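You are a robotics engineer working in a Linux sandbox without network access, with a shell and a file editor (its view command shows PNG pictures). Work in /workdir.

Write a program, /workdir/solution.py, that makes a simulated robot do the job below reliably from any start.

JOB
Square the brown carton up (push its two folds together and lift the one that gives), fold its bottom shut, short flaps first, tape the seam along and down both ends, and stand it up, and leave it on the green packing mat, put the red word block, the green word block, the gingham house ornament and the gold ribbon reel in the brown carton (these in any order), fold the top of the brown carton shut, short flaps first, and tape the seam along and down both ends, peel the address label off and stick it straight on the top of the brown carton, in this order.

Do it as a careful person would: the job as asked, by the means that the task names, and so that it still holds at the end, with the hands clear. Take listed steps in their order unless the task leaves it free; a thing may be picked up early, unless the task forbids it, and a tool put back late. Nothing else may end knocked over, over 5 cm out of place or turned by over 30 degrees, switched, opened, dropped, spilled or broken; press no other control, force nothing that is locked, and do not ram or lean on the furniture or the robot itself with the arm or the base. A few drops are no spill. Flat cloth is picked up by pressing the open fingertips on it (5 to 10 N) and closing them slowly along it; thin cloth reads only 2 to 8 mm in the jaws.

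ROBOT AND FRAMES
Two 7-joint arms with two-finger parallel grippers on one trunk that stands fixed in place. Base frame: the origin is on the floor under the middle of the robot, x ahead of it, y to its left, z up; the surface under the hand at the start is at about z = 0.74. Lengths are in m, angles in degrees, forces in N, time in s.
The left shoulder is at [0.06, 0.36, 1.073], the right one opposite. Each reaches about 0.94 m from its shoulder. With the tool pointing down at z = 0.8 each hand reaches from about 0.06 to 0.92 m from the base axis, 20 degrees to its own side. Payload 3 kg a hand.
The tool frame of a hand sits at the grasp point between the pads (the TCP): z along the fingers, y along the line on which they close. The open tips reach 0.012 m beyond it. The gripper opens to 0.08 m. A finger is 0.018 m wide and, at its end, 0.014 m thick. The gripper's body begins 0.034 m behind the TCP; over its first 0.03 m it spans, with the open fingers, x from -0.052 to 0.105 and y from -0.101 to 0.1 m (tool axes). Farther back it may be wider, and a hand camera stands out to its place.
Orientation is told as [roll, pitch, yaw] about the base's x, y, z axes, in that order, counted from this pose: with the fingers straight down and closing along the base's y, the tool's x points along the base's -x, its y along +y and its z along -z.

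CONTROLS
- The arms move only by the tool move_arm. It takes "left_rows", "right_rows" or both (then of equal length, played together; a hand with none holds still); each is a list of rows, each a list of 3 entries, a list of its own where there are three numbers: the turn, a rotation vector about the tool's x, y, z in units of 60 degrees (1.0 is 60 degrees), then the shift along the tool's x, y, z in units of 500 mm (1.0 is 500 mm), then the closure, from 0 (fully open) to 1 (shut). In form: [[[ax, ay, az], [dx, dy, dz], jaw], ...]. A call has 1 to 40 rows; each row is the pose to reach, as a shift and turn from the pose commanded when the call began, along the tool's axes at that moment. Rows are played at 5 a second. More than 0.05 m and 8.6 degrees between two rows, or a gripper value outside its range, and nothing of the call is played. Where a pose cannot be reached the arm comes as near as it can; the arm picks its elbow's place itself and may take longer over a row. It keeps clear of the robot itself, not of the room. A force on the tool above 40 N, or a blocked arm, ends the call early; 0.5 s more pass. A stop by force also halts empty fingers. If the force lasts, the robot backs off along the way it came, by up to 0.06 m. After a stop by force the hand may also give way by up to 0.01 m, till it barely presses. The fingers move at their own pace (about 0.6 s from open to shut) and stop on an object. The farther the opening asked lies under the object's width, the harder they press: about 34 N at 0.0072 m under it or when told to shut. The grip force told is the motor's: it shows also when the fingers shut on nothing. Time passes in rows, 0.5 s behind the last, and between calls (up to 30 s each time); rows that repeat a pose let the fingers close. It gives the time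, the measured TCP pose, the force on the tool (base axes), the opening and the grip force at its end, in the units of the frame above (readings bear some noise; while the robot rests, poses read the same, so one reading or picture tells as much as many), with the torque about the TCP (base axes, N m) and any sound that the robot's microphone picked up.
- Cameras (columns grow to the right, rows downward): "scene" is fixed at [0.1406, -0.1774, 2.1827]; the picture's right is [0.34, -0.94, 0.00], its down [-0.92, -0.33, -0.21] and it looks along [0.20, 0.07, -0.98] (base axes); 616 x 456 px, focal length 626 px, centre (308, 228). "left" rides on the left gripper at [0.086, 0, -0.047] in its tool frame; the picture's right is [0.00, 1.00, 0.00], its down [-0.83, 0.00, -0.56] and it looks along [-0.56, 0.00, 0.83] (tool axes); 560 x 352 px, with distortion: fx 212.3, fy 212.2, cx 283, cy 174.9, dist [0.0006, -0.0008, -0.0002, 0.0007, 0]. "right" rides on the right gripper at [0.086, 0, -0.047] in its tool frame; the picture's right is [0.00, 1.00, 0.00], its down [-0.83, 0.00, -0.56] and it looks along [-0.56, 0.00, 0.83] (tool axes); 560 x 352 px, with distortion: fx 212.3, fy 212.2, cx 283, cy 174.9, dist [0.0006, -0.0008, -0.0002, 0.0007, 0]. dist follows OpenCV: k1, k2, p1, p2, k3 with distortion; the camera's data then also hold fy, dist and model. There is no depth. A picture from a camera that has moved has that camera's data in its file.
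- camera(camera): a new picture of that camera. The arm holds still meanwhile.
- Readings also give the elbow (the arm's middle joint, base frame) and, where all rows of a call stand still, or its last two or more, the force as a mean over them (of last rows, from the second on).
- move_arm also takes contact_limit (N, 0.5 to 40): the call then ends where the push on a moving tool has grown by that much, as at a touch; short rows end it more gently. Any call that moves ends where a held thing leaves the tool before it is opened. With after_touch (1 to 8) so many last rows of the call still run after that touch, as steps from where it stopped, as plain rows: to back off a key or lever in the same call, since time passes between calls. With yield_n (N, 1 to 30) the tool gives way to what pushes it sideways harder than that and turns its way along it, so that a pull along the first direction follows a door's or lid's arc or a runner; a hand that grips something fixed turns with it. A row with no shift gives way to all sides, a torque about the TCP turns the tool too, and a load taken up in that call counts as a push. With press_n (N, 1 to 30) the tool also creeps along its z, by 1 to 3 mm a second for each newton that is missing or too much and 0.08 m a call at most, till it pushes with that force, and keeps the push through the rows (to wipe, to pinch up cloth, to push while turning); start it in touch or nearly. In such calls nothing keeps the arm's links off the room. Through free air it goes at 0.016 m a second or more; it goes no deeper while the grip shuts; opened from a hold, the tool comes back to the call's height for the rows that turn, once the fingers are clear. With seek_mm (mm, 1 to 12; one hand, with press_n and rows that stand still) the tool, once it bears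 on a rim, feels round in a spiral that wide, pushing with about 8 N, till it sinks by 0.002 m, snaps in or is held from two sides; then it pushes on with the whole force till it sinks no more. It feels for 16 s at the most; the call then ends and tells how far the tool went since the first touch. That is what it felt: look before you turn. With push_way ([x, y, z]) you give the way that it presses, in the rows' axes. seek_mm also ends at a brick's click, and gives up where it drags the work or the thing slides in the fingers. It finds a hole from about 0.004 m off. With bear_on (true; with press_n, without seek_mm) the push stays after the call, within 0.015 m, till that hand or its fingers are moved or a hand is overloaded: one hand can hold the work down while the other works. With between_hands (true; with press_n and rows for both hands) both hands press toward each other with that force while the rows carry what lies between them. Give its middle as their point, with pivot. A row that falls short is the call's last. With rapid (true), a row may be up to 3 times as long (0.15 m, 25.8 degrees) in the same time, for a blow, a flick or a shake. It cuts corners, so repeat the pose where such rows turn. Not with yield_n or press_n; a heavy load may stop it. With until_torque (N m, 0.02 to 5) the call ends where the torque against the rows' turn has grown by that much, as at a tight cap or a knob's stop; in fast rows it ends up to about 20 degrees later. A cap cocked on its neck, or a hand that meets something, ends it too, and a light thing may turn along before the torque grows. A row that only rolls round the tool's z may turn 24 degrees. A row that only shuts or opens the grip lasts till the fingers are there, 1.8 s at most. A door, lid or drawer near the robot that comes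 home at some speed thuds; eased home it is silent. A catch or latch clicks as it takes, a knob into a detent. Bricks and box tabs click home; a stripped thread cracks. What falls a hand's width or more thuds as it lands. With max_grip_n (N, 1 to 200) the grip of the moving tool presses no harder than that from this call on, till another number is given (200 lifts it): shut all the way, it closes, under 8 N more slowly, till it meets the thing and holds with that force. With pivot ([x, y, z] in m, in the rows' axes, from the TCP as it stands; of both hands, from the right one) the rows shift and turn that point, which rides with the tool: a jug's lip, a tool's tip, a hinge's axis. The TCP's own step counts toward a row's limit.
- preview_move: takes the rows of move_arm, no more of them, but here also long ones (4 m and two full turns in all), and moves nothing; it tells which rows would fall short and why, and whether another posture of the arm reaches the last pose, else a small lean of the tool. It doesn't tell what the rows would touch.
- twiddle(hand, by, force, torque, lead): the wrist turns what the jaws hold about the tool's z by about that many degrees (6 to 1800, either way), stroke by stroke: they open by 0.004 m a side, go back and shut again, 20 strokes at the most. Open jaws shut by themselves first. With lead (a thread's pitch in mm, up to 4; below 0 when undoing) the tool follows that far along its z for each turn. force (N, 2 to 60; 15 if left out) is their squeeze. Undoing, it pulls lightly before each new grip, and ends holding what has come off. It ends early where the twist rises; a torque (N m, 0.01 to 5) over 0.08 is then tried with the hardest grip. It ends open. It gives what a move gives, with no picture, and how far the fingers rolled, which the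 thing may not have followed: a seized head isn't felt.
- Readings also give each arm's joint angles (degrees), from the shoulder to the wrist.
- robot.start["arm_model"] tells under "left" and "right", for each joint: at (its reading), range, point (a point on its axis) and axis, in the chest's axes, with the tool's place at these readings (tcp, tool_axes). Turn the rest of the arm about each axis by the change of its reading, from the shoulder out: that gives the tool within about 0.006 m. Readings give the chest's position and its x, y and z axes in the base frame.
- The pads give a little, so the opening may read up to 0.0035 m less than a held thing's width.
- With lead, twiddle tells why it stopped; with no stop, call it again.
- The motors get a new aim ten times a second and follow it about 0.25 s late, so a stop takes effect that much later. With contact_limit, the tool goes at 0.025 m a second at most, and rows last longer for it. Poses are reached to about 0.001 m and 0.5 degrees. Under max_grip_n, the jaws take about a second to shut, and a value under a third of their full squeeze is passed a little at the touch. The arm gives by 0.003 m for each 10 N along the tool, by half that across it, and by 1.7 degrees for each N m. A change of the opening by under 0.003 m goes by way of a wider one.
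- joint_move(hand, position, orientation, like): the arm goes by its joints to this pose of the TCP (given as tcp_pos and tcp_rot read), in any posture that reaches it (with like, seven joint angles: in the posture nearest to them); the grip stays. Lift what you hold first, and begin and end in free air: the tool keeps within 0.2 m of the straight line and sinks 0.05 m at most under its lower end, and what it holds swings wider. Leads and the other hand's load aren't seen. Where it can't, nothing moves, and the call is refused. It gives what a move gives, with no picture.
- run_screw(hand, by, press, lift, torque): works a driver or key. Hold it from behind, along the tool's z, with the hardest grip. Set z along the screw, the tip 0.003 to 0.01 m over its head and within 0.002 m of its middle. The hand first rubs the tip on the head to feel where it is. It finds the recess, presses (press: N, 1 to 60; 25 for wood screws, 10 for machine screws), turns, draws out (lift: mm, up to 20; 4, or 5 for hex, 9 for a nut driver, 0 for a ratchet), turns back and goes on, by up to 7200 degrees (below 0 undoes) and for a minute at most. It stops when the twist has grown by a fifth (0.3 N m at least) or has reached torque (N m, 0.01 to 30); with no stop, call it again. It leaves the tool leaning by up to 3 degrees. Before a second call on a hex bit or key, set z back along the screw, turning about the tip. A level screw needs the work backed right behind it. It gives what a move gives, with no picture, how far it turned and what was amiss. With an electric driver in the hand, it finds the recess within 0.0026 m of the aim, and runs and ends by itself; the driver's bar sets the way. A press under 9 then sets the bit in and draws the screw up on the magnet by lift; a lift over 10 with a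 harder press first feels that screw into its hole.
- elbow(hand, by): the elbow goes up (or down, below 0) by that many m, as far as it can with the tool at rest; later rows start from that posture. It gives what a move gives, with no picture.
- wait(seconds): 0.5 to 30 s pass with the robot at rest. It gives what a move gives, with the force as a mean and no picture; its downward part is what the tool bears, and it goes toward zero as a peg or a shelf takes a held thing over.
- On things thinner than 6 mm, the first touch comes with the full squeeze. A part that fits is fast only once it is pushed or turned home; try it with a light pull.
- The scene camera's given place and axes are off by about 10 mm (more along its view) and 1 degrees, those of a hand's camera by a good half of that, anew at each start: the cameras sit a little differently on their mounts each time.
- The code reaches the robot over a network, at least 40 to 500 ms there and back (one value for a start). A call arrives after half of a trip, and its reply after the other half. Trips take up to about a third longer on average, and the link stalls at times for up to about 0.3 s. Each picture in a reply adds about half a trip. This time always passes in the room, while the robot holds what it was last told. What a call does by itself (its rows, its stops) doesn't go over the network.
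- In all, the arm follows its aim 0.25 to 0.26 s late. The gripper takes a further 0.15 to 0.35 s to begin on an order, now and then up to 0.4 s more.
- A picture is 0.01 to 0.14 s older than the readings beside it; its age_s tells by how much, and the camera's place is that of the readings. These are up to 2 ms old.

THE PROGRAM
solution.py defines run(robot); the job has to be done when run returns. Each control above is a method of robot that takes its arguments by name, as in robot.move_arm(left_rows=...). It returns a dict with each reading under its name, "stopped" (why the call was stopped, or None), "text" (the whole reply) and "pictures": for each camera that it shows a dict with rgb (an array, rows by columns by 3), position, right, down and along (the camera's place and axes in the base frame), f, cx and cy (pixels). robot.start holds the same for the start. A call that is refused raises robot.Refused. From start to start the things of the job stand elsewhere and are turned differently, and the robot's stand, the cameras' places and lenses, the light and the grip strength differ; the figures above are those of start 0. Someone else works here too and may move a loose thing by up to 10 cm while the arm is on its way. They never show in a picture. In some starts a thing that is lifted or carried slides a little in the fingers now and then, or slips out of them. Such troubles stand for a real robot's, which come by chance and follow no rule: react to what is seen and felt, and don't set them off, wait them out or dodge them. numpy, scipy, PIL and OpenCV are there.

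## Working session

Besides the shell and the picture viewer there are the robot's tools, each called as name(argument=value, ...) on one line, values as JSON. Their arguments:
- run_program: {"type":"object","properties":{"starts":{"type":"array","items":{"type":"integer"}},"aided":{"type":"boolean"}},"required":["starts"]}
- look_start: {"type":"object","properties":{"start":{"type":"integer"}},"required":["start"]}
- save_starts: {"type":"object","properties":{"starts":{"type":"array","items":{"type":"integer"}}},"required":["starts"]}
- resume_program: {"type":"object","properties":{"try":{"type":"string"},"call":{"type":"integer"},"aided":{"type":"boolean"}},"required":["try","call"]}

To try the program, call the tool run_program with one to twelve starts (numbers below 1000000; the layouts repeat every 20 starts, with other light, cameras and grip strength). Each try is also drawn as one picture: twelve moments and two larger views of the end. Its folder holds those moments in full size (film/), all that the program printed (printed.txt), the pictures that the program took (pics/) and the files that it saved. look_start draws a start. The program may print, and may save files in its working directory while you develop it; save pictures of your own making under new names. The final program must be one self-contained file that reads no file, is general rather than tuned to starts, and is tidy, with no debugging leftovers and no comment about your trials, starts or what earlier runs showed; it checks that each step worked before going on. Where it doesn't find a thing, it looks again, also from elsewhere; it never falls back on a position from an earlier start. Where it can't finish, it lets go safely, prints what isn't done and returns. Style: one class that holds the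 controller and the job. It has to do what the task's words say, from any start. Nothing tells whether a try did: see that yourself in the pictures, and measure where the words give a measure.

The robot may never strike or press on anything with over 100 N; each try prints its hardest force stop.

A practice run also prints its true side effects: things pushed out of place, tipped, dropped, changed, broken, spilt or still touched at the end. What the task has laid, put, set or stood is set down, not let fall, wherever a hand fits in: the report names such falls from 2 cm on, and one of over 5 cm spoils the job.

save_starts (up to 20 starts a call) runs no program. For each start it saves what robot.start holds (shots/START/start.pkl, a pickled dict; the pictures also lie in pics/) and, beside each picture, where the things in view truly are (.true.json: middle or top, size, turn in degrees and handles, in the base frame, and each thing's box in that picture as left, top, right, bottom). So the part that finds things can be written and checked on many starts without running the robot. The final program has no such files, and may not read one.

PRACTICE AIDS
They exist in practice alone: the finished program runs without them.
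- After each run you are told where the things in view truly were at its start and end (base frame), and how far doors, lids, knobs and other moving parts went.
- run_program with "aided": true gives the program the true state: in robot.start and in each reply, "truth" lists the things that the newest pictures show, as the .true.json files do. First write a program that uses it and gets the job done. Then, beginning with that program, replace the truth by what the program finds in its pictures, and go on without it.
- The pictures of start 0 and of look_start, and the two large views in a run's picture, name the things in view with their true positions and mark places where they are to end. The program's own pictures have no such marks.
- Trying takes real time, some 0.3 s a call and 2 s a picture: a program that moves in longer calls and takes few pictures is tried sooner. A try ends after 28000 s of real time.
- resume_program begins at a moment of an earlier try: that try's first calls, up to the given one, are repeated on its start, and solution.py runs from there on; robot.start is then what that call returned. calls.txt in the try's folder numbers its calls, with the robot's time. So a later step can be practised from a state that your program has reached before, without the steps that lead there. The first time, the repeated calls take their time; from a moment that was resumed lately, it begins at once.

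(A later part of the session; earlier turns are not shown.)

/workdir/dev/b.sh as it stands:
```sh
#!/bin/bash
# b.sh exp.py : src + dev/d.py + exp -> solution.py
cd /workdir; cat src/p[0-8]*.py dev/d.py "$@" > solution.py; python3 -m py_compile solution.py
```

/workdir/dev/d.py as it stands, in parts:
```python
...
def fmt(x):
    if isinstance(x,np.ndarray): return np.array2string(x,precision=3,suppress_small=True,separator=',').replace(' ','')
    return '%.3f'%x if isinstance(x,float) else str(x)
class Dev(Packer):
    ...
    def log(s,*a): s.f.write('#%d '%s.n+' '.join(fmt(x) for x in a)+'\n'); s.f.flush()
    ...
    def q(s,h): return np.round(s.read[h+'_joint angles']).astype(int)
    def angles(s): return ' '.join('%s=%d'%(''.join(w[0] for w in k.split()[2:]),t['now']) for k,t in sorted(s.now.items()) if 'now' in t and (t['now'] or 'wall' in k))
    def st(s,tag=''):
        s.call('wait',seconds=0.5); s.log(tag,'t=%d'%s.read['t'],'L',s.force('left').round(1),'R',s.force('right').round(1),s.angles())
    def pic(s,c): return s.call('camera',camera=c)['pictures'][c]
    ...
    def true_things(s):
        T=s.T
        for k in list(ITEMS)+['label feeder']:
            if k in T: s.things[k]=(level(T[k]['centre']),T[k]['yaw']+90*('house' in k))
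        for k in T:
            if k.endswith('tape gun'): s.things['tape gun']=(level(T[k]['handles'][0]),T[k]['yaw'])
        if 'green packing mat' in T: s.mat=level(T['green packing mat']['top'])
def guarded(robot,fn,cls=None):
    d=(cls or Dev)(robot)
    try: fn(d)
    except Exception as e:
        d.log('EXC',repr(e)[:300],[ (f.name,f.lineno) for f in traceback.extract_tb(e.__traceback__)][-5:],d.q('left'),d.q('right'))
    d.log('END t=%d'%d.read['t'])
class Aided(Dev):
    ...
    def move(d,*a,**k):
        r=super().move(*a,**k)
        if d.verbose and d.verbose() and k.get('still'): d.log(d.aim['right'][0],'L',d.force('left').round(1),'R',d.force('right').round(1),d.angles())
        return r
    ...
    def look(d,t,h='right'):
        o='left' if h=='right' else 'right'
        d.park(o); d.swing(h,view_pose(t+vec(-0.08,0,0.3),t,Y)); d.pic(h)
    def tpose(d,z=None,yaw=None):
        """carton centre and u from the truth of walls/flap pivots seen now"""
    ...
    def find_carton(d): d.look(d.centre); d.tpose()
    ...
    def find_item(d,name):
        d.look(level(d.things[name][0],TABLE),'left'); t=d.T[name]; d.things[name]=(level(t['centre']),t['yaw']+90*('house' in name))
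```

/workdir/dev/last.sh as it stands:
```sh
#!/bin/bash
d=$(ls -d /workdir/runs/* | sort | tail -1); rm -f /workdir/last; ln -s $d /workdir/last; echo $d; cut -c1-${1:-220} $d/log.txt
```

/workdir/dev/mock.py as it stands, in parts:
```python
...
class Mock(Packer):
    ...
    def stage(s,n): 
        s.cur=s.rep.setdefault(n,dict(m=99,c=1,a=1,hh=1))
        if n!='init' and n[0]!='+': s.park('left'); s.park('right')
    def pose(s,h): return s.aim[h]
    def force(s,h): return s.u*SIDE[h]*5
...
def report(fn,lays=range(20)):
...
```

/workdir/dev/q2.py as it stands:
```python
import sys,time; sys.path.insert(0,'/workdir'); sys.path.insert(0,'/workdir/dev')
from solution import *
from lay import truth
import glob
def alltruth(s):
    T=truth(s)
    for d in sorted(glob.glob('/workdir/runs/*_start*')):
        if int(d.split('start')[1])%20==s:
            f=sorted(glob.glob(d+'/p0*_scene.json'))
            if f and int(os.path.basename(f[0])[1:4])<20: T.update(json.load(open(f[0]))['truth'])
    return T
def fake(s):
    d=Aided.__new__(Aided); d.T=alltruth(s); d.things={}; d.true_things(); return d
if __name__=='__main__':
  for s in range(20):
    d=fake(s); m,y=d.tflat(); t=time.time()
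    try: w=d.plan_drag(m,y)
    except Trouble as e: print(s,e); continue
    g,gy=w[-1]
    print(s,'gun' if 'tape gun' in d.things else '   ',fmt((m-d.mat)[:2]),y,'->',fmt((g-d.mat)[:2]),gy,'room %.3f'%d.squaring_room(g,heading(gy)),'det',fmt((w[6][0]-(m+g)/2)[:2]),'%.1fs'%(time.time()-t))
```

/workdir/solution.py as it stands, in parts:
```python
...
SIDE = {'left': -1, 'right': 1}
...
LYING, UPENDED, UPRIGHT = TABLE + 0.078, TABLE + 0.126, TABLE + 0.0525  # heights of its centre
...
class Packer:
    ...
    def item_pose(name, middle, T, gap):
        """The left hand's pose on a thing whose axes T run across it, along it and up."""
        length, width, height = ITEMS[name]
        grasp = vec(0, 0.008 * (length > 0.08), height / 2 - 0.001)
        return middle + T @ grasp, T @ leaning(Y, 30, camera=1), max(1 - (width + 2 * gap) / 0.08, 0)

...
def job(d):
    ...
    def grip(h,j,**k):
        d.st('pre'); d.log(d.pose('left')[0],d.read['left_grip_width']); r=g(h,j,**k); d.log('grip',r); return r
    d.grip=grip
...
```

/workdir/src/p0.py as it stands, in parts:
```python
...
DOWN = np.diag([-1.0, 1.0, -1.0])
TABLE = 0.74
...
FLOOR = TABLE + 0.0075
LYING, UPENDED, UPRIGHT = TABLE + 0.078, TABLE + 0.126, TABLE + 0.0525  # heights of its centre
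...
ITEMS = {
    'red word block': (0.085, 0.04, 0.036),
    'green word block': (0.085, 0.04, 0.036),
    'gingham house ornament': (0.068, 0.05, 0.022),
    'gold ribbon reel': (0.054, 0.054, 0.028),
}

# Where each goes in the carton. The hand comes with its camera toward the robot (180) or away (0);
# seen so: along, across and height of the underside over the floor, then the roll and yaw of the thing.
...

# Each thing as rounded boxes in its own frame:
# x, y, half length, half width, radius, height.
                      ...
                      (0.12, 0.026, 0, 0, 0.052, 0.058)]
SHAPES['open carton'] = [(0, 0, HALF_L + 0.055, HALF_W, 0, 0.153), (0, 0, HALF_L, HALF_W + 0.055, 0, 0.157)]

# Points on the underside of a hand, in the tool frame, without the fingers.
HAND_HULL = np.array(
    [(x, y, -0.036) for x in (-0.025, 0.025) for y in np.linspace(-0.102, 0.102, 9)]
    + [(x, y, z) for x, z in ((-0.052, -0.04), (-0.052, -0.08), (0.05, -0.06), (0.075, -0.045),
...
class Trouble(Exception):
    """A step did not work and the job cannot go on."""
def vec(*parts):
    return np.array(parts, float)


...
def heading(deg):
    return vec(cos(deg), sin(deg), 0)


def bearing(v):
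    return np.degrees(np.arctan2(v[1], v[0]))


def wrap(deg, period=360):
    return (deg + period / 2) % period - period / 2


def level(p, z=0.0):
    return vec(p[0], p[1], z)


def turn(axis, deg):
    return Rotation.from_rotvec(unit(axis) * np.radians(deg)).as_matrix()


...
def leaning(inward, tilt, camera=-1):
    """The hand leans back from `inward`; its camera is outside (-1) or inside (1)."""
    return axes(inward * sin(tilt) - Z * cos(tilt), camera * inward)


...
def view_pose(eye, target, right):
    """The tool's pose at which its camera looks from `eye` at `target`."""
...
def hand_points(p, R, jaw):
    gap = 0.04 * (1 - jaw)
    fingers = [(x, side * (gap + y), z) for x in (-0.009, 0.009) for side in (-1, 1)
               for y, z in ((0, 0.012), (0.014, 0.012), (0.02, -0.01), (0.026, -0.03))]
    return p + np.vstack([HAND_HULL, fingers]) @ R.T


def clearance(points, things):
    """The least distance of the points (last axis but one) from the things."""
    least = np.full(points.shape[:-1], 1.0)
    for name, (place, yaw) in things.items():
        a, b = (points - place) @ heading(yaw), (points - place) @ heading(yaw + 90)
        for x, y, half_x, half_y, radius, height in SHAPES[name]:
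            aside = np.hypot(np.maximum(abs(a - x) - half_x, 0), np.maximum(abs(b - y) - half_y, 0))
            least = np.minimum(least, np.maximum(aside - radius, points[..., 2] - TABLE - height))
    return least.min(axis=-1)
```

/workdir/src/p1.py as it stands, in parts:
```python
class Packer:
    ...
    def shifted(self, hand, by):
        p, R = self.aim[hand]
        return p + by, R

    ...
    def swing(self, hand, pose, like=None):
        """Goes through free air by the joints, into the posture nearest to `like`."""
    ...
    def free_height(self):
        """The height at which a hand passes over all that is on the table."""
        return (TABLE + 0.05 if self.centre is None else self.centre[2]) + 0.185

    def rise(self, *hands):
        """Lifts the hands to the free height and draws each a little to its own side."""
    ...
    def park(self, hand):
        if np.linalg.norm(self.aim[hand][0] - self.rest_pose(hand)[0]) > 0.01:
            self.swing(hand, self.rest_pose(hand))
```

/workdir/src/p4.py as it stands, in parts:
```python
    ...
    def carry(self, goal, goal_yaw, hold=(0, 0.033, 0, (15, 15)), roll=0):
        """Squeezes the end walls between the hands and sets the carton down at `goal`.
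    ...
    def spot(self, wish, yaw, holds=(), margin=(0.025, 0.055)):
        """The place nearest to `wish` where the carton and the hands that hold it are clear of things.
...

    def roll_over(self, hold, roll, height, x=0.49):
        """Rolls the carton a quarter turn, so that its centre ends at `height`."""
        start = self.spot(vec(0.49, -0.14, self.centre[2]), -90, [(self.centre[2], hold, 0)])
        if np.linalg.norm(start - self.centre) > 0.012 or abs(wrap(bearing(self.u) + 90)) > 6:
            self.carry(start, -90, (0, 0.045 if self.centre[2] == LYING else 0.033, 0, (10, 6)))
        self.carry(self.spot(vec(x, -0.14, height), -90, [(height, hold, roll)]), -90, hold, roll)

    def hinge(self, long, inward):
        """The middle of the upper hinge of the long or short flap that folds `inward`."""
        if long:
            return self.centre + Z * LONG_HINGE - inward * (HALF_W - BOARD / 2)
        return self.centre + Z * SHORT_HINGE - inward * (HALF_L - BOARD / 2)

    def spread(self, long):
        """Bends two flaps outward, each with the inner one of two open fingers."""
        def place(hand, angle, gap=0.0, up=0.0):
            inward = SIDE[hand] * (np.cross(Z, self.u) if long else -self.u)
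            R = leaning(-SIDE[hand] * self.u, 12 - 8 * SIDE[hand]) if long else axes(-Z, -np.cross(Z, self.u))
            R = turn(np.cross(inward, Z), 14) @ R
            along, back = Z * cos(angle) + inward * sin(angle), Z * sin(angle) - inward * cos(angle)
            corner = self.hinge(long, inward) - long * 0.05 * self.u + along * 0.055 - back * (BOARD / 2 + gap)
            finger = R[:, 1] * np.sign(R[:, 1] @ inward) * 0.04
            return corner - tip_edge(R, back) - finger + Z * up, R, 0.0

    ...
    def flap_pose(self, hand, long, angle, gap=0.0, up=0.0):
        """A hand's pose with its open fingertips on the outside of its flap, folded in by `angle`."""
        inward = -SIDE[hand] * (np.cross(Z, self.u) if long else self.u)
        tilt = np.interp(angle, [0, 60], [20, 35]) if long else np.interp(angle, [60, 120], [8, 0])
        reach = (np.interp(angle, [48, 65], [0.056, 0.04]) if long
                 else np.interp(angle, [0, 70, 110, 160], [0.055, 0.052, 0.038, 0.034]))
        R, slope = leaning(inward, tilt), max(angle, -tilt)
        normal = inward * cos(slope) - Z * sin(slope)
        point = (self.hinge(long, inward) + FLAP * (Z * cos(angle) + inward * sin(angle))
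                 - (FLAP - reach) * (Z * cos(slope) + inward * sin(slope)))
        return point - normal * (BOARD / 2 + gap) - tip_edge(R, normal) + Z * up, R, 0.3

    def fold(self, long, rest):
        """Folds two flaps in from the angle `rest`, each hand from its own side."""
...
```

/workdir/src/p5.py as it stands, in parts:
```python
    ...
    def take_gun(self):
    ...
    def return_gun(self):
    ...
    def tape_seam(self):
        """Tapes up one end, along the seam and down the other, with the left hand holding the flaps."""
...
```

View /workdir/view/a.png

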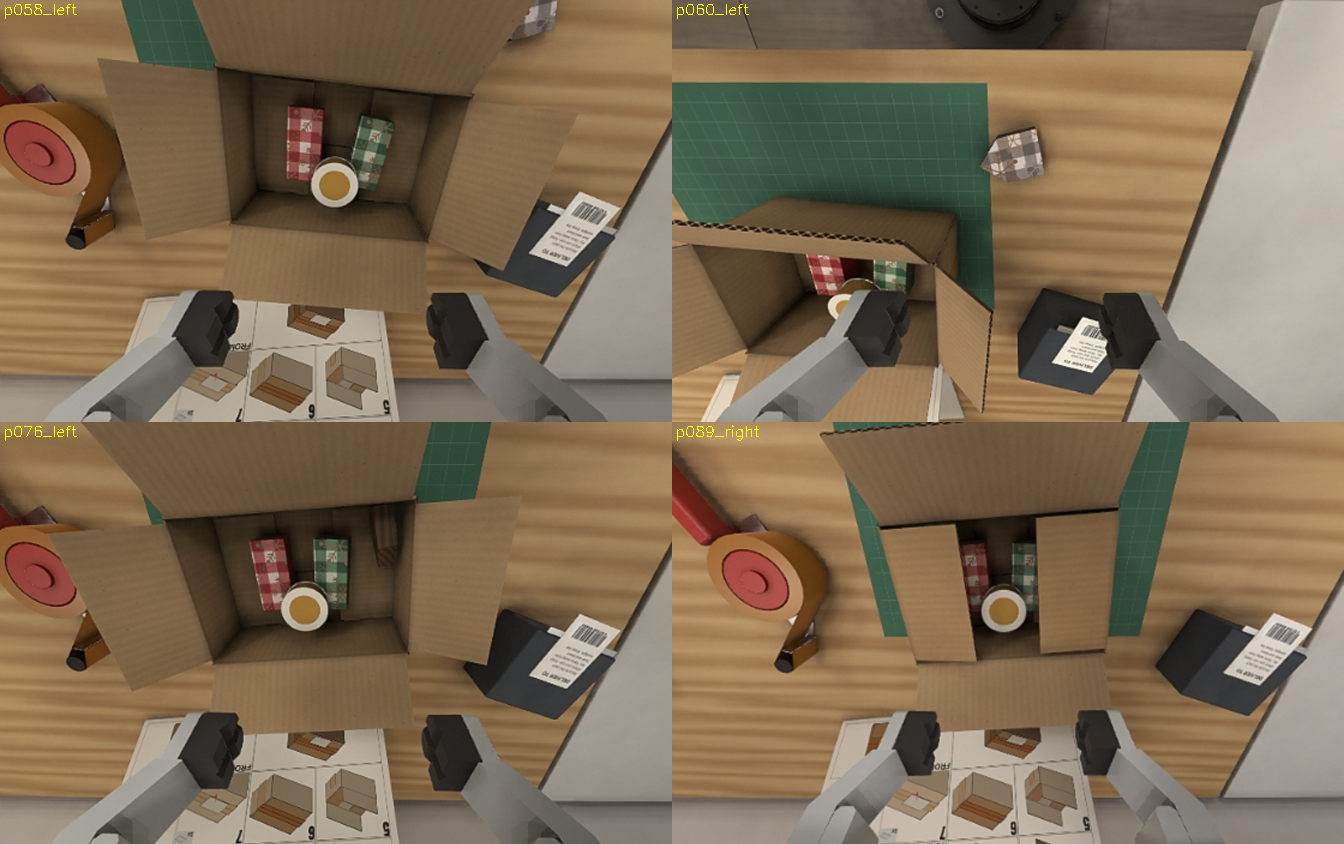

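```bash
cd /workdir && python3 - <<'E'
s=open('src/p0.py').read()
a=s.index("# Where each goes"); b=s.index("# Each thing as rounded")
s=s[:a]+'''# Where each goes in the carton, in this order: along, across and height over the floor,
# then its roll and yaw and the pitch of the hand, which has little room in there.
SLOTS = {
    'red word block': (0.026, 0.003, 0.013, 18, 0, 27),
    'green word block': (-0.022, 0.003, 0.014, -10, 14, 25),
    'gingham house ornament': (0.003, 0.003, 0.04, 0, 0, 18),
    'gold ribbon reel': (0.0, 0.003, 0.062, 0, 0, 10),
}

'''+s[b:]
s=s.replace('''HAND_HULL = np.array(
    [(x, y, -0.036) for x in (-0.025, 0.025) for y in np.linspace(-0.102, 0.102, 9)]''','''HAND_HULL = np.array(
    [(x, y, z) for x, z in ((-0.025, -0.036), (0.025, -0.036), (-0.025, -0.1)) for y in np.linspace(-0.102, 0.102, 9)]''').replace("Points on the underside of a hand","Points on the outside of a hand")
open('src/p0.py','w').write(s)
E
cat > src/p6.py <<'E'

    # --------------------------------------------------------------- packing

    @staticmethod
    def item_pose(name, middle, T, gap):
        """The left hand's pose on a thing whose axes T run across it, along it and up."""
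        length, width, height = ITEMS[name]
        grasp = vec(0, 0.007 * (length > 0.08), height / 2 - 0.001)
        return middle + T @ grasp, T @ leaning(Y, SLOTS[name][5], camera=1), max(1 - (width + 2 * gap) / 0.08, 0)

    def item_grasp(self, name, things):
        """The axes in which the thing is best picked up among the others, and the hand's room then."""
        place, yaw = things[name]
        others = {other: thing for other, thing in things.items() if other != name}
        azimuth = bearing(place - vec(0.06, 0.36, 0))
        options = []
        for side in np.arange(0, 360, 20 if 'reel' in name else 180):
            T = turn(Z, yaw + side - 90)
            p, R, jaw = self.item_pose(name, level(place, TABLE + ITEMS[name][2] / 2), T, 0.008)
            room = clearance(hand_points(p, R, jaw), others)
            wrist = abs(wrap(yaw + side - azimuth + 225))
            reach = np.linalg.norm(level(p - 0.21 * R[:, 2] - vec(0.06, 0.36, 0)))
            cost = 0.00002 * wrist + 0.002 * max(wrist - 150, 0) + 0.3 * max(0.25 - reach, 0) - min(room, 0.012)
            options.append((cost, T, room))
        return min(options, key=lambda option: option[0])[1:]

    def packing_spot(self):
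        """The place on the mat where the open carton is least in the way of picking the things up."""
        def cost(centre):
            things = dict(self.things, **{'open carton': (level(centre), -90)})
            room = 0.0
            for name in SLOTS:
                room += min(self.item_grasp(name, things)[1], 0.015)
                del things[name]
            reach = np.linalg.norm(level(centre) - vec(0.1, 0.36, 0))
            return 0.05 * np.linalg.norm(centre - self.centre) + 0.3 * max(reach - 0.73, 0) - room

        return min((level(self.mat + vec(x, y, 0), UPRIGHT) for x in np.arange(-0.07, 0.071, 0.02)
                    for y in np.arange(-0.08, 0.081, 0.02) if 0.46 < self.mat[0] + x < 0.56), key=cost)

    def holds(self, name):
        return self.read['left_grip_width'] > min(ITEMS[name][1:]) - 0.006

    def pick(self, name):
        things = dict(self.things, **{'open carton': (level(self.centre), bearing(self.u))})
        T, _ = self.item_grasp(name, things)
        p, R, jaw = self.item_pose(name, level(things[name][0], TABLE + ITEMS[name][2] / 2), T, 0.01)
        self.swing('left', (level(p, self.free_height()), R))
        self.move(left=(p + 0.035 * Z, R, jaw), speed=0.15)
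        self.move(left=(p, R), speed=0.06)
        self.grip('left', 1.0, max_grip_n=200)
        self.move(left=(p + 0.015 * Z, R), speed=0.04)
        self.move(left=(level(p, self.free_height()), R), speed=0.12)

    def put_in(self, name):
        along, across, up, roll, yaw, _ = SLOTS[name]
        F = turn(Z, bearing(self.u))
        middle = level(self.centre, FLOOR) + F @ vec(along, across, up + ITEMS[name][2] / 2)
        p, R, jaw = self.item_pose(name, middle, F @ turn(Z, yaw) @ turn(Y, -roll), 0.007)
        self.swing('left', (level(p, self.free_height()), R))
        self.move(left=(level(p, TABLE + 0.14), R), speed=0.1)
        self.move(left=(p, R), speed=0.025, contact_limit=5)
        if self.pose('left')[0][2] > p[2] + 0.005:
            raise Trouble('the hand does not get down into the carton')
        self.grip('left', jaw)
        self.move(left=self.shifted('left', 0.03 * Z), speed=0.04)
        self.rise('left')
        del self.things[name]
E
cat > dev/m3.py <<'E'
from mock import *
class M2(Mock):
    def grip(s,h,j,**k): s.jaw[h]=j; return 0.02
def one(l):
    d=M2(l); d.u=heading(-90); d.centre=vec(.52,-.14,UPRIGHT); out=[]
    for k in SLOTS: d.things.setdefault(k,(vec(.5,.5,0),0))
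    d.stage('carry'); d.carry(d.packing_spot(),-90); d.stage('spread'); d.spread(False)
    for k in SLOTS:
        d.skip=(k,); out.append('%s %d'%(k.split()[0],d.item_grasp(k,dict(d.things,**{'open carton':(level(d.centre),-90)}))[1]*1000)); d.stage('+pick'+k[:3]); d.pick(k); d.stage('+put'+k[:3]); d.put_in(k)
    print(l,fmt(d.centre[:2]),*out)
    d.stage('shorts'); d.fold(False,-48); d.stage('turn'); d.carry(d.spot(vec(.54,-.13,UPRIGHT),-145,[(UPRIGHT,(0,.033,0,(15,15)),0)],(.03,.02)),-145)
    return d.rep
import mock; mock.one=one
report(None)
E
cat > dev/x3.py <<'E'
def job(d):
    d.mat=vec(0.466,-0.185,0); d.u=heading(-96); d.centre=vec(0.523,-0.149,UPRIGHT); d.park('left'); d.park('right'); d.pic('scene'); d.true_things(); d.find_carton()
    d.carry(d.packing_spot(),-90); d.find_carton(); d.spread(False); d.find_carton(); d.park('right')
    g=d.grip
    def grip(h,j,**k):
        if j<1: d.st('pre')
        return g(h,j,**k)
    d.grip=grip
    for k in SLOTS:
        d.find_item(k); d.pick(k); d.put_in(k); d.look(d.centre,'left'); d.tpose(); t=d.T[k]; c=vec(*t['centre'])-d.centre; d.log(k,vec(c@d.u,c@np.cross(Z,d.u),c[2]),t['yaw']-bearing(d.u),t['tilt'])
    d.grip=g; d.st('PACKED')
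    d.fold(False,-48); d.st('shorts'); d.find_carton()
    d.carry(d.spot(vec(.54,-.13,UPRIGHT),-145,[(UPRIGHT,(0,.033,0,(15,15)),0)],(.03,.02)),-145); d.find_carton(); d.fold(True,-47); d.find_carton(); d.park('right'); d.st('RESUME')
    d.take_gun(); d.tape_seam(); d.st('taped'); d.park('left'); d.return_gun(); d.find_carton()
    d.carry(level(d.mat+vec(0.03,0.02,0),UPRIGHT),-90); d.find_carton(); d.park('right'); d.st('LABEL')
def run(robot): guarded(robot,job,Aided)
E
dev/b.sh dev/x3.py; cd dev;  OMP_NUM_THREADS=1 python3 m3.py
```

```text
carry    joint 16:25 3:28 17:29 r[-13, 7, 3, 149, 30, 30, -126] | clr 9:22r:gun 18:22l:feeder 0:26l:feeder | arm 16:267 | hand 0:163
spread   joint 16:25 3:28 7:28 r[-21, -1, 8, 149, 23, 37, -32] | clr 18:4l:feeder 14:18l:feeder 15:18l:feeder | arm 16:294 | hand 11:90
+pickred joint 2:12 14:17 11:20 l[37, -16, 0, 162, -53, 29, -76] | clr 11:4l:block 5:15l:ornament 3:18l:ornament | arm 16:365 | hand 17:278
+putred  joint 5:29 14:29 15:29 l[63, 46, -19, 110, -27, -4, -95] | clr 11:42l:ornament 0:43l:table 1:43l:table | arm 16:230 | hand 1:21
+pickgre joint 7:-30 5:-5 0:1 l[53, -45, -57, 174, -82, 59, -54] | clr 14:2l:feeder 13:9l:feeder 19:18l:ornament | arm 15:449 | hand 19:315
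+putgre  joint 16:35 3:44 1:44 l[66, 64, -8, 60, -22, 61, -94] | clr 9:31l:gun 0:60l:table 1:60l:table | arm 16:150 | hand 1:24
+pickgin joint 3:25 19:27 13:34 l[32, 12, 2, 138, 1, 11, -184] | clr 15:0l:feeder 18:0l:feeder 10:8l:reel | arm 11:351 | hand 11:176
+putgin  joint 16:41 3:48 4:49 l[64, 58, -6, 71, -16, 43, -108] | clr 9:37l:gun 7:67l:gun 1:88l:gun | arm 16:187 | hand 1:31
+pickgol joint 14:5 13:8 5:11 l[13, -9, 8, 169, -14, 27, -36] | clr 11:7l:feeder 15:14l:feeder 10:16l:feeder | arm 19:468 | hand 19:338
+putgol  joint 16:43 3:50 1:51 l[61, 56, -3, 69, -8, 51, -116] | clr 9:69l:gun 7:78l:gun 1:92l:gun | arm 16:190 | hand 2:34
shorts   joint 16:21 3:26 5:28 r[-18, 2, 18, 153, 8, 25, -97] | clr 9:19r:gun 18:40l:feeder 2:49l:feeder | arm 16:127 | hand 1:23
turn     joint 16:6 9:6 5:7 r[-6, -34, 22, 168, 32, 33, -47] | clr 16:15l:feeder 9:23r:gun 3:25l:feeder | arm 16:264 | hand 16:163
```

resume_program(try="044_start0", call=336, aided=true)

```text
start 0: the program ran to its end; ended at 759 s after 13 calls; force stops 1, the hardest at 42 N; side effects: order left top is still touched; order right top is still touched; picture: runs/046_start0/film.png
truly, at the start (base frame, m): green packing mat top [0.466, -0.185, 0.74], turned -90.0 degrees; red word block middle [0.48, 0.197, 0.758], turned 6.0 degrees; brown carton inside top [0.416, -0.161, 0.818], turned -80.0 degrees; green word block middle [0.363, 0.28, 0.758], turned -130.0 degrees; gingham house ornament middle [0.381, 0.039, 0.751], turned -166.0 degrees; gold ribbon reel middle [0.38, 0.152, 0.754], turned 53.0 degrees; address label middle [0.611, 0.14, 0.815], turned -110.0 degrees; label feeder middle [0.647, 0.127, 0.777], turned -110.0 degrees; brown carton back top flap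 middle [0.574, -0.286, 0.751], turned to 0.0 degrees (shut 90.0, open 0.0); brown carton back wall middle [0.486, -0.301, 0.751], turned to 178.0 degrees (shut 90.0, open 0.0); red tape gun middle [0.491, -0.519, 0.769], turned 24.0 degrees; brown carton back bottom flap middle [0.399, -0.316, 0.751], turned to 0.0 degrees (shut 90.0, open 0.0); brown carton front top flap middle [0.548, -0.138, 0.742], turned to 0.0 degrees (shut 90.0, open 0.0); carton leaflet middle [0.868, -0.276, 0.873], turned -83.0 degrees; brown carton left top flap middle [0.538, -0.104, 0.748], turned to 0.0 degrees (shut 90.0, open 0.0); brown carton left wall middle [0.454, -0.119, 0.748], turned to 2.0 degrees (shut 90.0, open 0.0)
truly, at the end (base frame, m): brown carton middle [0.597, -0.184, 0.792], turned -90.0 degrees; red word block middle [0.48, 0.197, 0.758], turned 6.0 degrees; brown carton inside top [0.52, -0.183, 0.748], turned -90.0 degrees; green word block middle [0.363, 0.28, 0.758], turned -130.0 degrees; gingham house ornament middle [0.381, 0.039, 0.751], turned -166.0 degrees; gold ribbon reel middle [0.38, 0.152, 0.754], turned 53.0 degrees; address label middle [0.611, 0.14, 0.815], turned -110.0 degrees; brown carton right top flap middle [0.52, -0.285, 0.876], turned to 15.1 degrees (shut 90.0, open 0.0); brown carton left top flap middle [0.52, -0.083, 0.876], turned to 17.1 degrees (shut 90.0, open 0.0); brown carton left wall middle [0.52, -0.072, 0.792], turned to 89.8 degrees (shut 90.0, open 0.0); brown carton right wall middle [0.519, -0.295, 0.792], turned to 89.8 degrees (shut 90.0, open 0.0); brown carton left bottom flap middle [0.52, -0.11, 0.746], turned to 90.0 degrees (shut 90.0, open 0.0); brown carton right bottom flap middle [0.519, -0.257, 0.746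], turned to 90.0 degrees (shut 90.0, open 0.0); brown carton back wall middle [0.443, -0.183, 0.792], turned to 90.3 degrees (shut 90.0, open 0.0); brown carton front top flap middle [0.624, -0.184, 0.869], turned to -46.3 degrees (shut 90.0, open 0.0); brown carton back top flap middle [0.415, -0.183, 0.869], turned to -47.9 degrees (shut 90.0, open 0.0)
truly, parts that move: brown carton back top flap turns from 90 (shut) to 0 (open) degrees: 0 at the start, -85.3 to 1.4 on the way, -47.9 at the end; brown carton back wall turns from 90 (shut) to 0 (open) degrees: 178 at the start, 90.2 to 178 on the way, 90.3 at the end; brown carton back bottom flap turns from 90 (shut) to 0 (open) degrees: 0 at the start, 0 to 90.5 on the way, 90.2 at the end; brown carton front top flap turns from 90 (shut) to 0 (open) degrees: 0 at the start, -82.9 to 0.8 on the way, -46.3 at the end; brown carton left top flap turns from 90 (shut) to 0 (open) degrees: 0 at the start, 0 to 18.1 on the way, 17.1 at the end; brown carton left wall turns from 90 (shut) to 0 (open) degrees: 2 at the start, 2 to 89.8 on the way, 89.8 at the end; brown carton front bottom flap turns from 90 (shut) to 0 (open) degrees: 90.5 at the start, 90.3 to 90.5 on the way, 90.3 at the end; brown carton left bottom flap turns from 90 (shut) to 0 (open) degrees: 92.5 at the start, 90 to 92.5 on the way, 90 at the end
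```

```bash
cd /workdir; dev/last.sh 200 | grep -v rip; ls last | grep png | tr '\n' ' '
```

```text
/workdir/runs/046_start0
#4 true [0.524,-0.148,0.792] -95.711 off [1.224,0.878,0.] spread 1.2 bbf=90 btf=-47 bw=90 ftf=-46 ltf=1 lw=89 rtf=0 rw=89
#13  ! stopped in row 4 (left hand): the force on the tool passed its limit at 42 N (the readings are from after the stop); the commanded pose is now the measured one
#13 EXC Trouble('a move was stopped: stopped in row 4 (left hand): the force on the tool passed its limit at 42 N (the readings are from after the stop); the commanded pose is now the measured one') [
#13 END t=758
film.png p002_scene.png p004_right.png 
```

```bash
cd /workdir; python3 - <<'E'
s=open('src/p4.py').read()
s=s.replace("def roll_over(self, hold, roll, height, x=0.49):","def roll_over(self, hold, roll, goal):").replace("so that its centre ends at `height`","and sets it down near `goal`")
s=s.replace("self.spot(vec(x, -0.14, height), -90, [(height, hold, roll)])","self.spot(goal, -90, [(goal[2], hold, roll)])")
s=s.replace("inward = SIDE[hand] * (np.cross(Z, self.u) if long else -self.u)","inward = SIDE[hand] * (SW * np.cross(Z, self.u) if long else -self.u)").replace("self.hinge(long, inward) - long * 0.05 * self.u","self.hinge(long, inward) - long * AL * self.u").replace("12 - 8 * SIDE[hand]","TL[hand == 'right']")
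open('src/p4.py','w').write(s)
s=open('src/p6.py').read()
s=s.replace("0.05 * np.linalg.norm(centre - self.centre)","0.05 * np.linalg.norm(level(centre) - vec(0.52, -0.14, 0))")
open('src/p6.py','w').write(s)
E
cat > dev/m3.py <<'E'
from mock import *
import solution as S
def one(l):
    d=Mock(l); d.u=heading(-90); d.centre=vec(.49,-.14,LYING); out=[]
    for k in SLOTS: d.things.setdefault(k,(vec(.5,.5,0),0))
    g=d.packing_spot()
    d.stage('roll3'); d.roll_over((0.025,0.053,60,(38,27)),-90,g); c=d.centre
    th=dict(d.things,**{'open carton':(level(d.centre),-90)})
    for k in SLOTS: out.append('%s %d'%(k.split()[0],d.item_grasp(k,th)[1]*1000)); del th[k]
    print(l,fmt(d.mat[:2]),fmt(g[:2]),fmt(c[:2]),*out,flush=True)
    for S.SW,S.AL,S.TL in((1,.05,(20,4)),(-1,0,(20,20)),(-1,0,(15,5)),(-1,.02,(10,15))):
        for d.centre in (c,vec(.49,-.14,UPENDED)):
            d.stage('%d %.2f %s %.1f'%(S.SW,S.AL,S.TL,d.centre[2])); d.spread(True)
    return d.rep
import mock; mock.one=one
report(None)
E
dev/b.sh dev/x3.py; cd dev;  OMP_NUM_THREADS=1 python3 m3.py
```

```text
0 [0.466,-0.185] [0.516,-0.185] [0.516,-0.185] red 19 green 29 gingham 15 gold 73
3 [0.516,-0.235] [0.506,-0.235] [0.511,-0.245] red 17 green 29 gingham 13 gold 82
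1 [0.466,-0.185] [0.516,-0.225] [0.516,-0.22] red 47 green 26 gingham 10 gold 46
4 [0.566,-0.185] [0.516,-0.225] [0.516,-0.24] red 33 green 50 gingham 38 gold 155
2 [0.516,-0.135] [0.526,-0.135] [0.526,-0.135] red 25 green 29 gingham 13 gold 55
5 [0.466,-0.135] [0.516,-0.135] [0.516,-0.135] red 16 green 32 gingham 33 gold 109
6 [0.466,-0.185] [0.516,-0.205] [0.516,-0.205] red 16 green 56 gingham 11 gold 28
9 [0.516,-0.085] [0.526,-0.145] [0.541,-0.085] red 0 green 35 gingham 37 gold 128
7 [0.466,-0.085] [0.516,-0.145] [0.516,-0.145] red 33 green 29 gingham 8 gold 30
10 [0.566,-0.185] [0.516,-0.225] [0.516,-0.225] red 36 green 47 gingham 9 gold 15
8 [0.516,-0.085] [0.526,-0.145] [0.526,-0.145] red 25 green 41 gingham 58 gold 180
11 [0.566,-0.185] [0.536,-0.145] [0.541,-0.185] red 5 green 55 gingham 0 gold 7
12 [0.566,-0.085] [0.516,-0.145] [0.516,-0.145] red 51 green 21 gingham 20 gold 180
15 [0.466,-0.135] [0.516,-0.135] [0.516,-0.135] red 19 green 29 gingham 0 gold 14
13 [0.466,-0.185] [0.516,-0.205] [0.516,-0.205] red 48 green 9 gingham 10 gold 107
16 [0.466,-0.235] [0.476,-0.295] [0.476,-0.295] red 23 green 56 gingham 33 gold 97
14 [0.466,-0.135] [0.516,-0.135] [0.516,-0.135] red 17 green 2 gingham 21 gold 101
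17 [0.466,-0.135] [0.516,-0.155] [0.516,-0.155] red 14 green 39 gingham 19 gold 142
18 [0.466,-0.185] [0.536,-0.185] [0.516,-0.205] red 17 green 25 gingham 0 gold 21
19 [0.566,-0.185] [0.516,-0.185] [0.516,-0.185] red 90 green 16 gingham 19 gold 38
roll3    joint 16:-34 5:1 14:1 l[46, 40, 9, 130, 1, -33, -51] | clr 9:4l:block 8:9r:gun 13:10l:feeder | arm 16:256 | hand 1:148
1 0.05 (20, 4) 0.8 joint 16:-629 1:-627 10:-626 l[47, 99, 22, 6, 2, 128, -45] | clr 5:47l:feeder 2:48l:feeder 3:49l:feeder | arm 9:219 | hand 16:31
1 0.05 (20, 4) 0.9 joint 0:6 1:6 2:6 r[35, -18, 14, 168, -12, 18, -31] | clr 3:83l:feeder 16:83l:feeder 0:102l:feeder | arm 0:221 | hand 0:31
-1 0.00 (20, 20) 0.8 joint 9:27 7:28 8:28 l[55, 19, 3, 142, 13, -6, -48] | clr 4:75r:gun 8:75r:gun 16:80r:gun | arm 16:215 | hand 0:23
-1 0.00 (20, 20) 0.9 joint 7:28 8:28 9:28 l[4, -28, 0, 146, 0, 63, 4] | clr 3:91r:feeder 16:92r:feeder 8:120r:gun | arm 0:240 | hand 0:23
-1 0.00 (15, 5) 0.8 joint 7:28 8:28 9:28 l[4, -28, 0, 146, 0, 63, 4] | clr 4:81r:gun 8:85r:gun 9:87l:block | arm 16:179 | hand 2:31
-1 0.00 (15, 5) 0.9 joint 7:28 8:28 9:28 l[4, -28, 0, 146, 0, 63, 4] | clr 3:93r:feeder 16:93r:feeder 9:130r:gun | arm 0:203 | hand 0:31
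-1 0.02 (10, 15) 0.8 joint 7:28 8:28 9:28 l[4, -28, 0, 146, 0, 63, 4] | clr 4:85r:gun 8:87r:gun 9:89l:block | arm 16:178 | hand 7:31
-1 0.02 (10, 15) 0.9 joint 7:28 8:28 9:28 l[4, -28, 0, 146, 0, 63, 4] | clr 3:87r:feeder 16:87r:feeder 8:128r:gun | arm 0:205 | hand 0:31
```

```bash
cd /workdir && python3 - <<'E'
s=open('src/p4.py').read()
s=s.replace("inward = SIDE[hand] * (SW * np.cross(Z, self.u) if long else -self.u)","inward = -SIDE[hand] * (np.cross(Z, self.u) if long else self.u)").replace(" - long * AL * self.u","").replace("TL[hand == 'right']","12")
open('src/p4.py','w').write(s)
s=open('src/p0.py').read()
s=s.replace('''            aside = np.hypot(np.maximum(abs(a - x) - half_x, 0), np.maximum(abs(b - y) - half_y, 0))
''','''            dx, dy = abs(a - x) - half_x, abs(b - y) - half_y
            aside = np.hypot(np.maximum(dx, 0), np.maximum(dy, 0)) + np.minimum(np.maximum(dx, dy), 0)
''')
open('src/p0.py','w').write(s)
s=open('src/p6.py').read()
s=s.replace('''            reach = np.linalg.norm(level(centre) - vec(0.1, 0.36, 0))
            return 0.05 * np.linalg.norm(level(centre) - vec(0.52, -0.14, 0)) + 0.3 * max(reach - 0.73, 0) - room
''','''            return 0.05 * np.linalg.norm(level(centre) - vec(0.52, -0.14, 0)) + max(-0.25 - centre[1], 0) - room
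''')
s=s.replace('''    def holds(self''','''    def make_room(self, name, things):
        """Slides a thing under the fingertips to where the hand can get around it."""
        place, yaw = things[name]
        length, width, height = ITEMS[name]
        others = {other: thing for other, thing in things.items() if other != name}
        rim = np.array([(a * length / 2, b * width / 2, TABLE) for a in (-1, 0, 1) for b in (-1, 0, 1)])
        rim = rim @ turn(Z, yaw).T
        azimuth = bearing(place - vec(0.06, 0.36, 0))
        hands = [turn(Z, azimuth + wrist) @ DOWN for wrist in range(-180, 91, 15)]
        hulls = np.array([hand_points(Z * (TABLE + height + 0.012), R, 0.9) for R in hands])
        options = []
        for shift in [vec(x, y, 0) for x in np.arange(-0.1, 0.11, 0.02) for y in np.arange(-0.1, 0.11, 0.02)]:
            goal = place + shift
            way = place + np.linspace(0, 1, 5)[:, None, None] * shift
            free = clearance(way + rim, others)
            if (goal[0] < min(place[0], self.mat[0] - 0.12) or goal[1] > max(place[1], self.mat[1] + 0.4)
                    or free.min() < min(free[0] - 0.001, 0.008)):
                continue
            rooms = clearance(way[:, None] + hulls, others).min(axis=0)
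            gain = min(self.item_grasp(name, {**things, name: (goal, yaw)})[1], 0.02) + 2 * min(rooms.max(), 0.01)
            options.append((0.03 * np.linalg.norm(shift) - gain, shift, hands[rooms.argmax()]))
        _, shift, R = min(options, key=lambda option: option[0])
        self.swing('left', (level(place, self.free_height()), R))
        self.move(left=(level(place, TABLE + height + 0.025), R, 0.9), speed=0.12)
        if self.move(left=(level(place, TABLE + height + 0.006), R), contact_limit=3)['stopped']:
            p = self.pose('left')[0] - 0.0008 * Z
            self.move(left=[(p, R), (p + shift, R)], speed=0.05)
        self.rise('left')

    def holds(self''')
s=s.replace('''    def pick(self, name):
        things = dict(self.things, **{'open carton': (level(self.centre), bearing(self.u))})
        T, _ = self.item_grasp(name, things)
''','''    def pick(self, name):
        for _ in range(3):
            self.find_item(name)
            things = {**self.things, 'open carton': (level(self.centre), bearing(self.u))}
            T, room = self.item_grasp(name, things)
            if room > 0.006:
                break
            self.make_room(name, things)
''').replace("dict(self.things, **{'open carton': (level(centre), -90)})","{**self.things, 'open carton': (level(centre), -90)}")
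open('src/p6.py','w').write(s)
s=open('dev/x3.py').read()
s=s.replace("d.carry(d.packing_spot(),-90); d.find_carton();","d.spread(True); d.find_carton();").replace("d.find_item(k); d.pick(k);","d.pick(k); d.find_carton(); d.park('right');").replace("heading(-96)","heading(-91)")
open('dev/x3.py','w').write(s)
s=open('dev/d.py').read()
s=s.replace("d.things[name]=(level(t['centre']),t['yaw']+90*('house' in name))\n","d.things[name]=(level(t['centre']),t['yaw']+90*('house' in name)); d.log(name,*d.things[name])\n")
open('dev/d.py','w').write(s)
E
dev/b.sh dev/x3.py
```

```text
(no output)
```

resume_program(try="044_start0", call=322, aided=true)

```text
start 0: the program ran to its end; ended at 789 s after 43 calls; force stops 0; side effects: order joy is still touched; order back top is still touched; picture: runs/047_start0/film.png
truly, at the start (base frame, m): green packing mat top [0.466, -0.185, 0.74], turned -90.0 degrees; red word block middle [0.48, 0.197, 0.758], turned 6.0 degrees; brown carton inside top [0.416, -0.161, 0.818], turned -80.0 degrees; green word block middle [0.363, 0.28, 0.758], turned -130.0 degrees; gingham house ornament middle [0.381, 0.039, 0.751], turned -166.0 degrees; gold ribbon reel middle [0.38, 0.152, 0.754], turned 53.0 degrees; address label middle [0.611, 0.14, 0.815], turned -110.0 degrees; label feeder middle [0.647, 0.127, 0.777], turned -110.0 degrees; brown carton back top flap middle [0.574, -0.286, 0.751], turned to 0.0 degrees (shut 90.0, open 0.0); brown carton back wall middle [0.486, -0.301, 0.751], turned to 178.0 degrees (shut 90.0, open 0.0); red tape gun middle [0.491, -0.519, 0.769], turned 24.0 degrees; brown carton back bottom flap middle [0.399, -0.316, 0.751], turned to 0.0 degrees (shut 90.0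, open 0.0); brown carton front top flap middle [0.548, -0.138, 0.742], turned to 0.0 degrees (shut 90.0, open 0.0); carton leaflet middle [0.868, -0.276, 0.873], turned -83.0 degrees; brown carton left top flap middle [0.538, -0.104, 0.748], turned to 0.0 degrees (shut 90.0, open 0.0); brown carton left wall middle [0.454, -0.119, 0.748], turned to 2.0 degrees (shut 90.0, open 0.0)
truly, at the end (base frame, m): brown carton middle [0.6, -0.154, 0.792], turned -92.0 degrees; green packing mat top [0.466, -0.185, 0.74], turned -90.0 degrees; red word block middle [0.525, -0.168, 0.792], turned -176.0 degrees; brown carton inside top [0.523, -0.151, 0.748], turned -92.0 degrees; green word block middle [0.363, 0.28, 0.758], turned -130.0 degrees; gingham house ornament middle [0.381, 0.039, 0.751], turned -166.0 degrees; gold ribbon reel middle [0.38, 0.152, 0.754], turned 53.0 degrees; address label middle [0.611, 0.14, 0.815], turned -110.0 degrees; brown carton front bottom flap middle [0.561, -0.152, 0.742], turned to 90.3 degrees (shut 90.0, open 0.0); brown carton back bottom flap middle [0.484, -0.15, 0.742], turned to 90.1 degrees (shut 90.0, open 0.0); brown carton back wall middle [0.446, -0.148, 0.792], turned to 90.2 degrees (shut 90.0, open 0.0); brown carton right bottom flap middle [0.52, -0.225, 0.746], turned to 90.0 degrees (shut 90.0, open 0.0); brown carton right wall middle [0.518, -0.263, 0.792], turned to 89.8 degrees (shut 90.0, open 0.0); brown carton left bottom flap middle [0.526, -0.077, 0.746], turned to 90.0 degrees (shut 90.0, open 0.0); brown carton front top flap middle [0.627, -0.155, 0.869], turned to -46.9 degrees (shut 90.0, open 0.0); brown carton left wall middle [0.527, -0.039, 0.792], turned to 89.8 degrees (shut 90.0, open 0.0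)
truly, parts that move: brown carton back top flap turns from 90 (shut) to 0 (open) degrees: 0 at the start, -83.9 to 1.4 on the way, -47 at the end; brown carton back wall turns from 90 (shut) to 0 (open) degrees: 178 at the start, 90.2 to 178 on the way, 90.2 at the end; brown carton back bottom flap turns from 90 (shut) to 0 (open) degrees: 0 at the start, 0 to 90.5 on the way, 90.1 at the end; brown carton front top flap turns from 90 (shut) to 0 (open) degrees: 0 at the start, -83.9 to 0.8 on the way, -46.9 at the end; brown carton left top flap turns from 90 (shut) to 0 (open) degrees: 0 at the start, -85.7 to 1.5 on the way, -48.1 at the end; brown carton left wall turns from 90 (shut) to 0 (open) degrees: 2 at the start, 2 to 89.8 on the way, 89.8 at the end; brown carton front bottom flap turns from 90 (shut) to 0 (open) degrees: 90.5 at the start, 90.3 to 90.5 on the way, 90.3 at the end; brown carton left bottom flap turns from 90 (shut) to 0 (open) degrees: 92.5 at the start, 90 to 92.5 on the way, 90 at the end
```

```bash
cd /workdir; dev/last.sh 200 | grep -v rip; ls last | grep png | tr '\n' ' '
```

```text
/workdir/runs/047_start0
#5 true [0.521,-0.144,0.792] -91.146 off [-1.903,5.494,0.] spread 1.3 bbf=90 btf=0 bw=90 ftf=0 ltf=1 lw=89 rtf=0 rw=89
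#16 true [0.52,-0.143,0.792] -85.426 off [-0.646,0.726,0.] spread 1.0 bbf=90 btf=-47 bw=90 ftf=-47 ltf=1 lw=89 rtf=0 rw=89
#27 true [0.519,-0.142,0.792] -85.996 off [-1.589,0.648,0.] spread 1.5 bbf=90 btf=-47 bw=90 ftf=-47 ltf=-48 lw=89 rtf=-49 rw=89
#30 red word block [0.48,0.197,0.] 6.000
#39 true [0.519,-0.142,0.792] -85.996 off [0.,0.,0.] spread 1.5 bbf=90 btf=-47 bw=90 ftf=-47 ltf=-48 lw=89 rtf=-49 rw=89
#43 EXC Trouble('the hand does not get down into the carton') [('guarded', 802), ('job', 875), ('put_in', 744)] [62,44,-19,107,-36,0,-84] [-24,-20,-1,139,0,62,-25]
#43 END t=789
film.png p003_scene.png p005_right.png p016_right.png p027_right.png p030_left.png p039_right.png 
```

```bash
cd /workdir && cat > dev/x4.py <<'E'
def job(d):
    d.mat=vec(0.466,-0.185,0); d.u=heading(-86); d.centre=vec(0.519,-0.142,UPRIGHT); d.jaw['left']=1.0
    name='red word block'
    d.look(d.centre+vec(0,-0.12,0.0)) if 0 else None
    d.swing('right',view_pose(d.centre+vec(-0.02,-0.3,0.17),d.centre+Z*0.05,-X))
    along, across, up, roll, yaw, _ = SLOTS[name]
    F = turn(Z, bearing(d.u)); middle = level(d.centre, FLOOR) + F @ vec(along, across, up + ITEMS[name][2] / 2)
    p,R,jaw=d.item_pose(name, middle, F @ turn(Z, yaw) @ turn(Y, -roll), 0.007)
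    d.swing('left',(level(p,d.free_height()),R)); d.log(d.q('left'))
    for z in (.12,.09,.07,.055,.045,.035,.028,.021,.014):
        d.move(left=(p+z*Z,R),speed=0.04,still=4); t=d.T['brown carton inside']
        d.log(z,(R.T@d.force('left')).round(1),(R.T@vec(*d.read['left_ft_torque'])),d.angles(),t['top'],t['yaw'],d.pose('left')[0]-p-z*Z,d.T[name]['centre'],d.T[name]['tilt'])
        if z in(.09,.045,.014): d.pic('right')
def run(robot): guarded(robot,job,Aided)
E
dev/b.sh dev/x4.py
```

```text
(no output)
```

resume_program(try="047_start0", call=361, aided=true)

```text
start 0: the program ran to its end; ended at 788 s after 3 calls; force stops 0; side effects: order joy is still touched; picture: runs/048_start0/film.png
truly, at the start (base frame, m): green packing mat top [0.466, -0.185, 0.74], turned -90.0 degrees; red word block middle [0.48, 0.197, 0.758], turned 6.0 degrees; brown carton inside top [0.416, -0.161, 0.818], turned -80.0 degrees; green word block middle [0.363, 0.28, 0.758], turned -130.0 degrees; gingham house ornament middle [0.381, 0.039, 0.751], turned -166.0 degrees; gold ribbon reel middle [0.38, 0.152, 0.754], turned 53.0 degrees; address label middle [0.611, 0.14, 0.815], turned -110.0 degrees; label feeder middle [0.647, 0.127, 0.777], turned -110.0 degrees; brown carton back top flap middle [0.574, -0.286, 0.751], turned to 0.0 degrees (shut 90.0, open 0.0); brown carton back wall middle [0.486, -0.301, 0.751], turned to 178.0 degrees (shut 90.0, open 0.0); red tape gun middle [0.491, -0.519, 0.769], turned 24.0 degrees; brown carton back bottom flap middle [0.399, -0.316, 0.751], turned to 0.0 degrees (shut 90.0, open 0.0); brown carton front top flap middle [0.548, -0.138, 0.742], turned to 0.0 degrees (shut 90.0, open 0.0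); carton leaflet middle [0.868, -0.276, 0.873], turned -83.0 degrees; brown carton left top flap middle [0.538, -0.104, 0.748], turned to 0.0 degrees (shut 90.0, open 0.0); brown carton left wall middle [0.454, -0.119, 0.748], turned to 2.0 degrees (shut 90.0, open 0.0)
truly, at the end (base frame, m): brown carton middle [0.596, -0.136, 0.792], turned -86.0 degrees; red word block middle [0.525, -0.169, 0.899], turned -176.0 degrees; green word block middle [0.363, 0.28, 0.758], turned -130.0 degrees; gingham house ornament middle [0.381, 0.039, 0.751], turned -166.0 degrees; address label middle [0.611, 0.14, 0.815], turned -110.0 degrees; brown carton front top flap middle [0.623, -0.134, 0.869], turned to -47.0 degrees (shut 90.0, open 0.0); brown carton back top flap middle [0.414, -0.15, 0.869], turned to -47.0 degrees (shut 90.0, open 0.0); brown carton right top flap middle [0.529, -0.282, 0.864], turned to -49.1 degrees (shut 90.0, open 0.0); brown carton back wall middle [0.442, -0.148, 0.792], turned to 90.2 degrees (shut 90.0, open 0.0); brown carton right wall middle [0.527, -0.254, 0.792], turned to 89.8 degrees (shut 90.0, open 0.0); brown carton left top flap middle [0.509, -0.002, 0.865], turned to -48.1 degrees (shut 90.0, open 0.0); brown carton right bottom flap middle [0.524, -0.215, 0.746], turned to 90.0 degrees (shut 90.0, open 0.0); brown carton back bottom flap middle [0.48, -0.145, 0.742], turned to 90.1 degrees (shut 90.0, open 0.0); brown carton left wall middle [0.511, -0.03, 0.792], turned to 89.8 degrees (shut 90.0, open 0.0); brown carton left bottom flap middle [0.514, -0.069, 0.746], turned to 90.0 degrees (shut 90.0, open 0.0); label feeder middle [0.647, 0.127, 0.777], turned -110.0 degrees
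truly, parts that move: brown carton back top flap turns from 90 (shut) to 0 (open) degrees: 0 at the start, -83.9 to 0.7 on the way, -47 at the end; brown carton back wall turns from 90 (shut) to 0 (open) degrees: 178 at the start, 90.2 to 178 on the way, 90.2 at the end; brown carton back bottom flap turns from 90 (shut) to 0 (open) degrees: 0 at the start, 0 to 90.2 on the way, 90.1 at the end; brown carton front top flap turns from 90 (shut) to 0 (open) degrees: 0 at the start, -83.9 to 0.8 on the way, -47 at the end; brown carton left top flap turns from 90 (shut) to 0 (open) degrees: 0 at the start, -85.7 to 1.3 on the way, -48.1 at the end; brown carton left wall turns from 90 (shut) to 0 (open) degrees: 2 at the start, 2 to 89.8 on the way, 89.8 at the end; brown carton right top flap turns from 90 (shut) to 0 (open) degrees: 0.9 at the start, -87.2 to 0.9 on the way, -49.1 at the end; brown carton right wall turns from 90 (shut) to 0 (open) degrees: 89.8 at the start, 89.8 to 89.8 on the way, 89.8 at the end
```

```bash
cd /workdir; dev/last.sh 260; dev/m 2 1.4 $(cd last; ls p0*png)
```

```text
/workdir/runs/048_start0
#2 [56,23,-9,112,-28,17,-98]
#3 EXC KeyError('red word block') [('guarded', 802), ('job', 877)] [58,30,-12,112,-32,11,-93] [25,-7,-38,142,47,61,-129]
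#3 END t=788ls: cannot access 'p0*png': No such file or directory
Traceback (most recent call last):
  File "/workdir/dev/mont.py", line 5, in <module>
    if fs[0]=='r180': rot=True; fs=fs[1:]
       ~~^^^
IndexError: list index out of range
```

View /workdir/view/a.png

```text
The path /workdir/view/a.png does not exist. Please provide a valid path.
```

```bash
cd /workdir && sed -i "s/d.move(left=(p+z\*Z,R),speed=0.04,still=4); t=/d.move(left=(p+z*Z,R),speed=0.04,still=4); z==.12 and (d.pic('left'),d.pic('right')); t=/; s/d.T\[name\]\['centre'\],d.T\[name\]\['tilt'\]/d.T.get(name,{}).get('centre')/" dev/x4.py && dev/b.sh dev/x4.py
```

```text
(no output)
```

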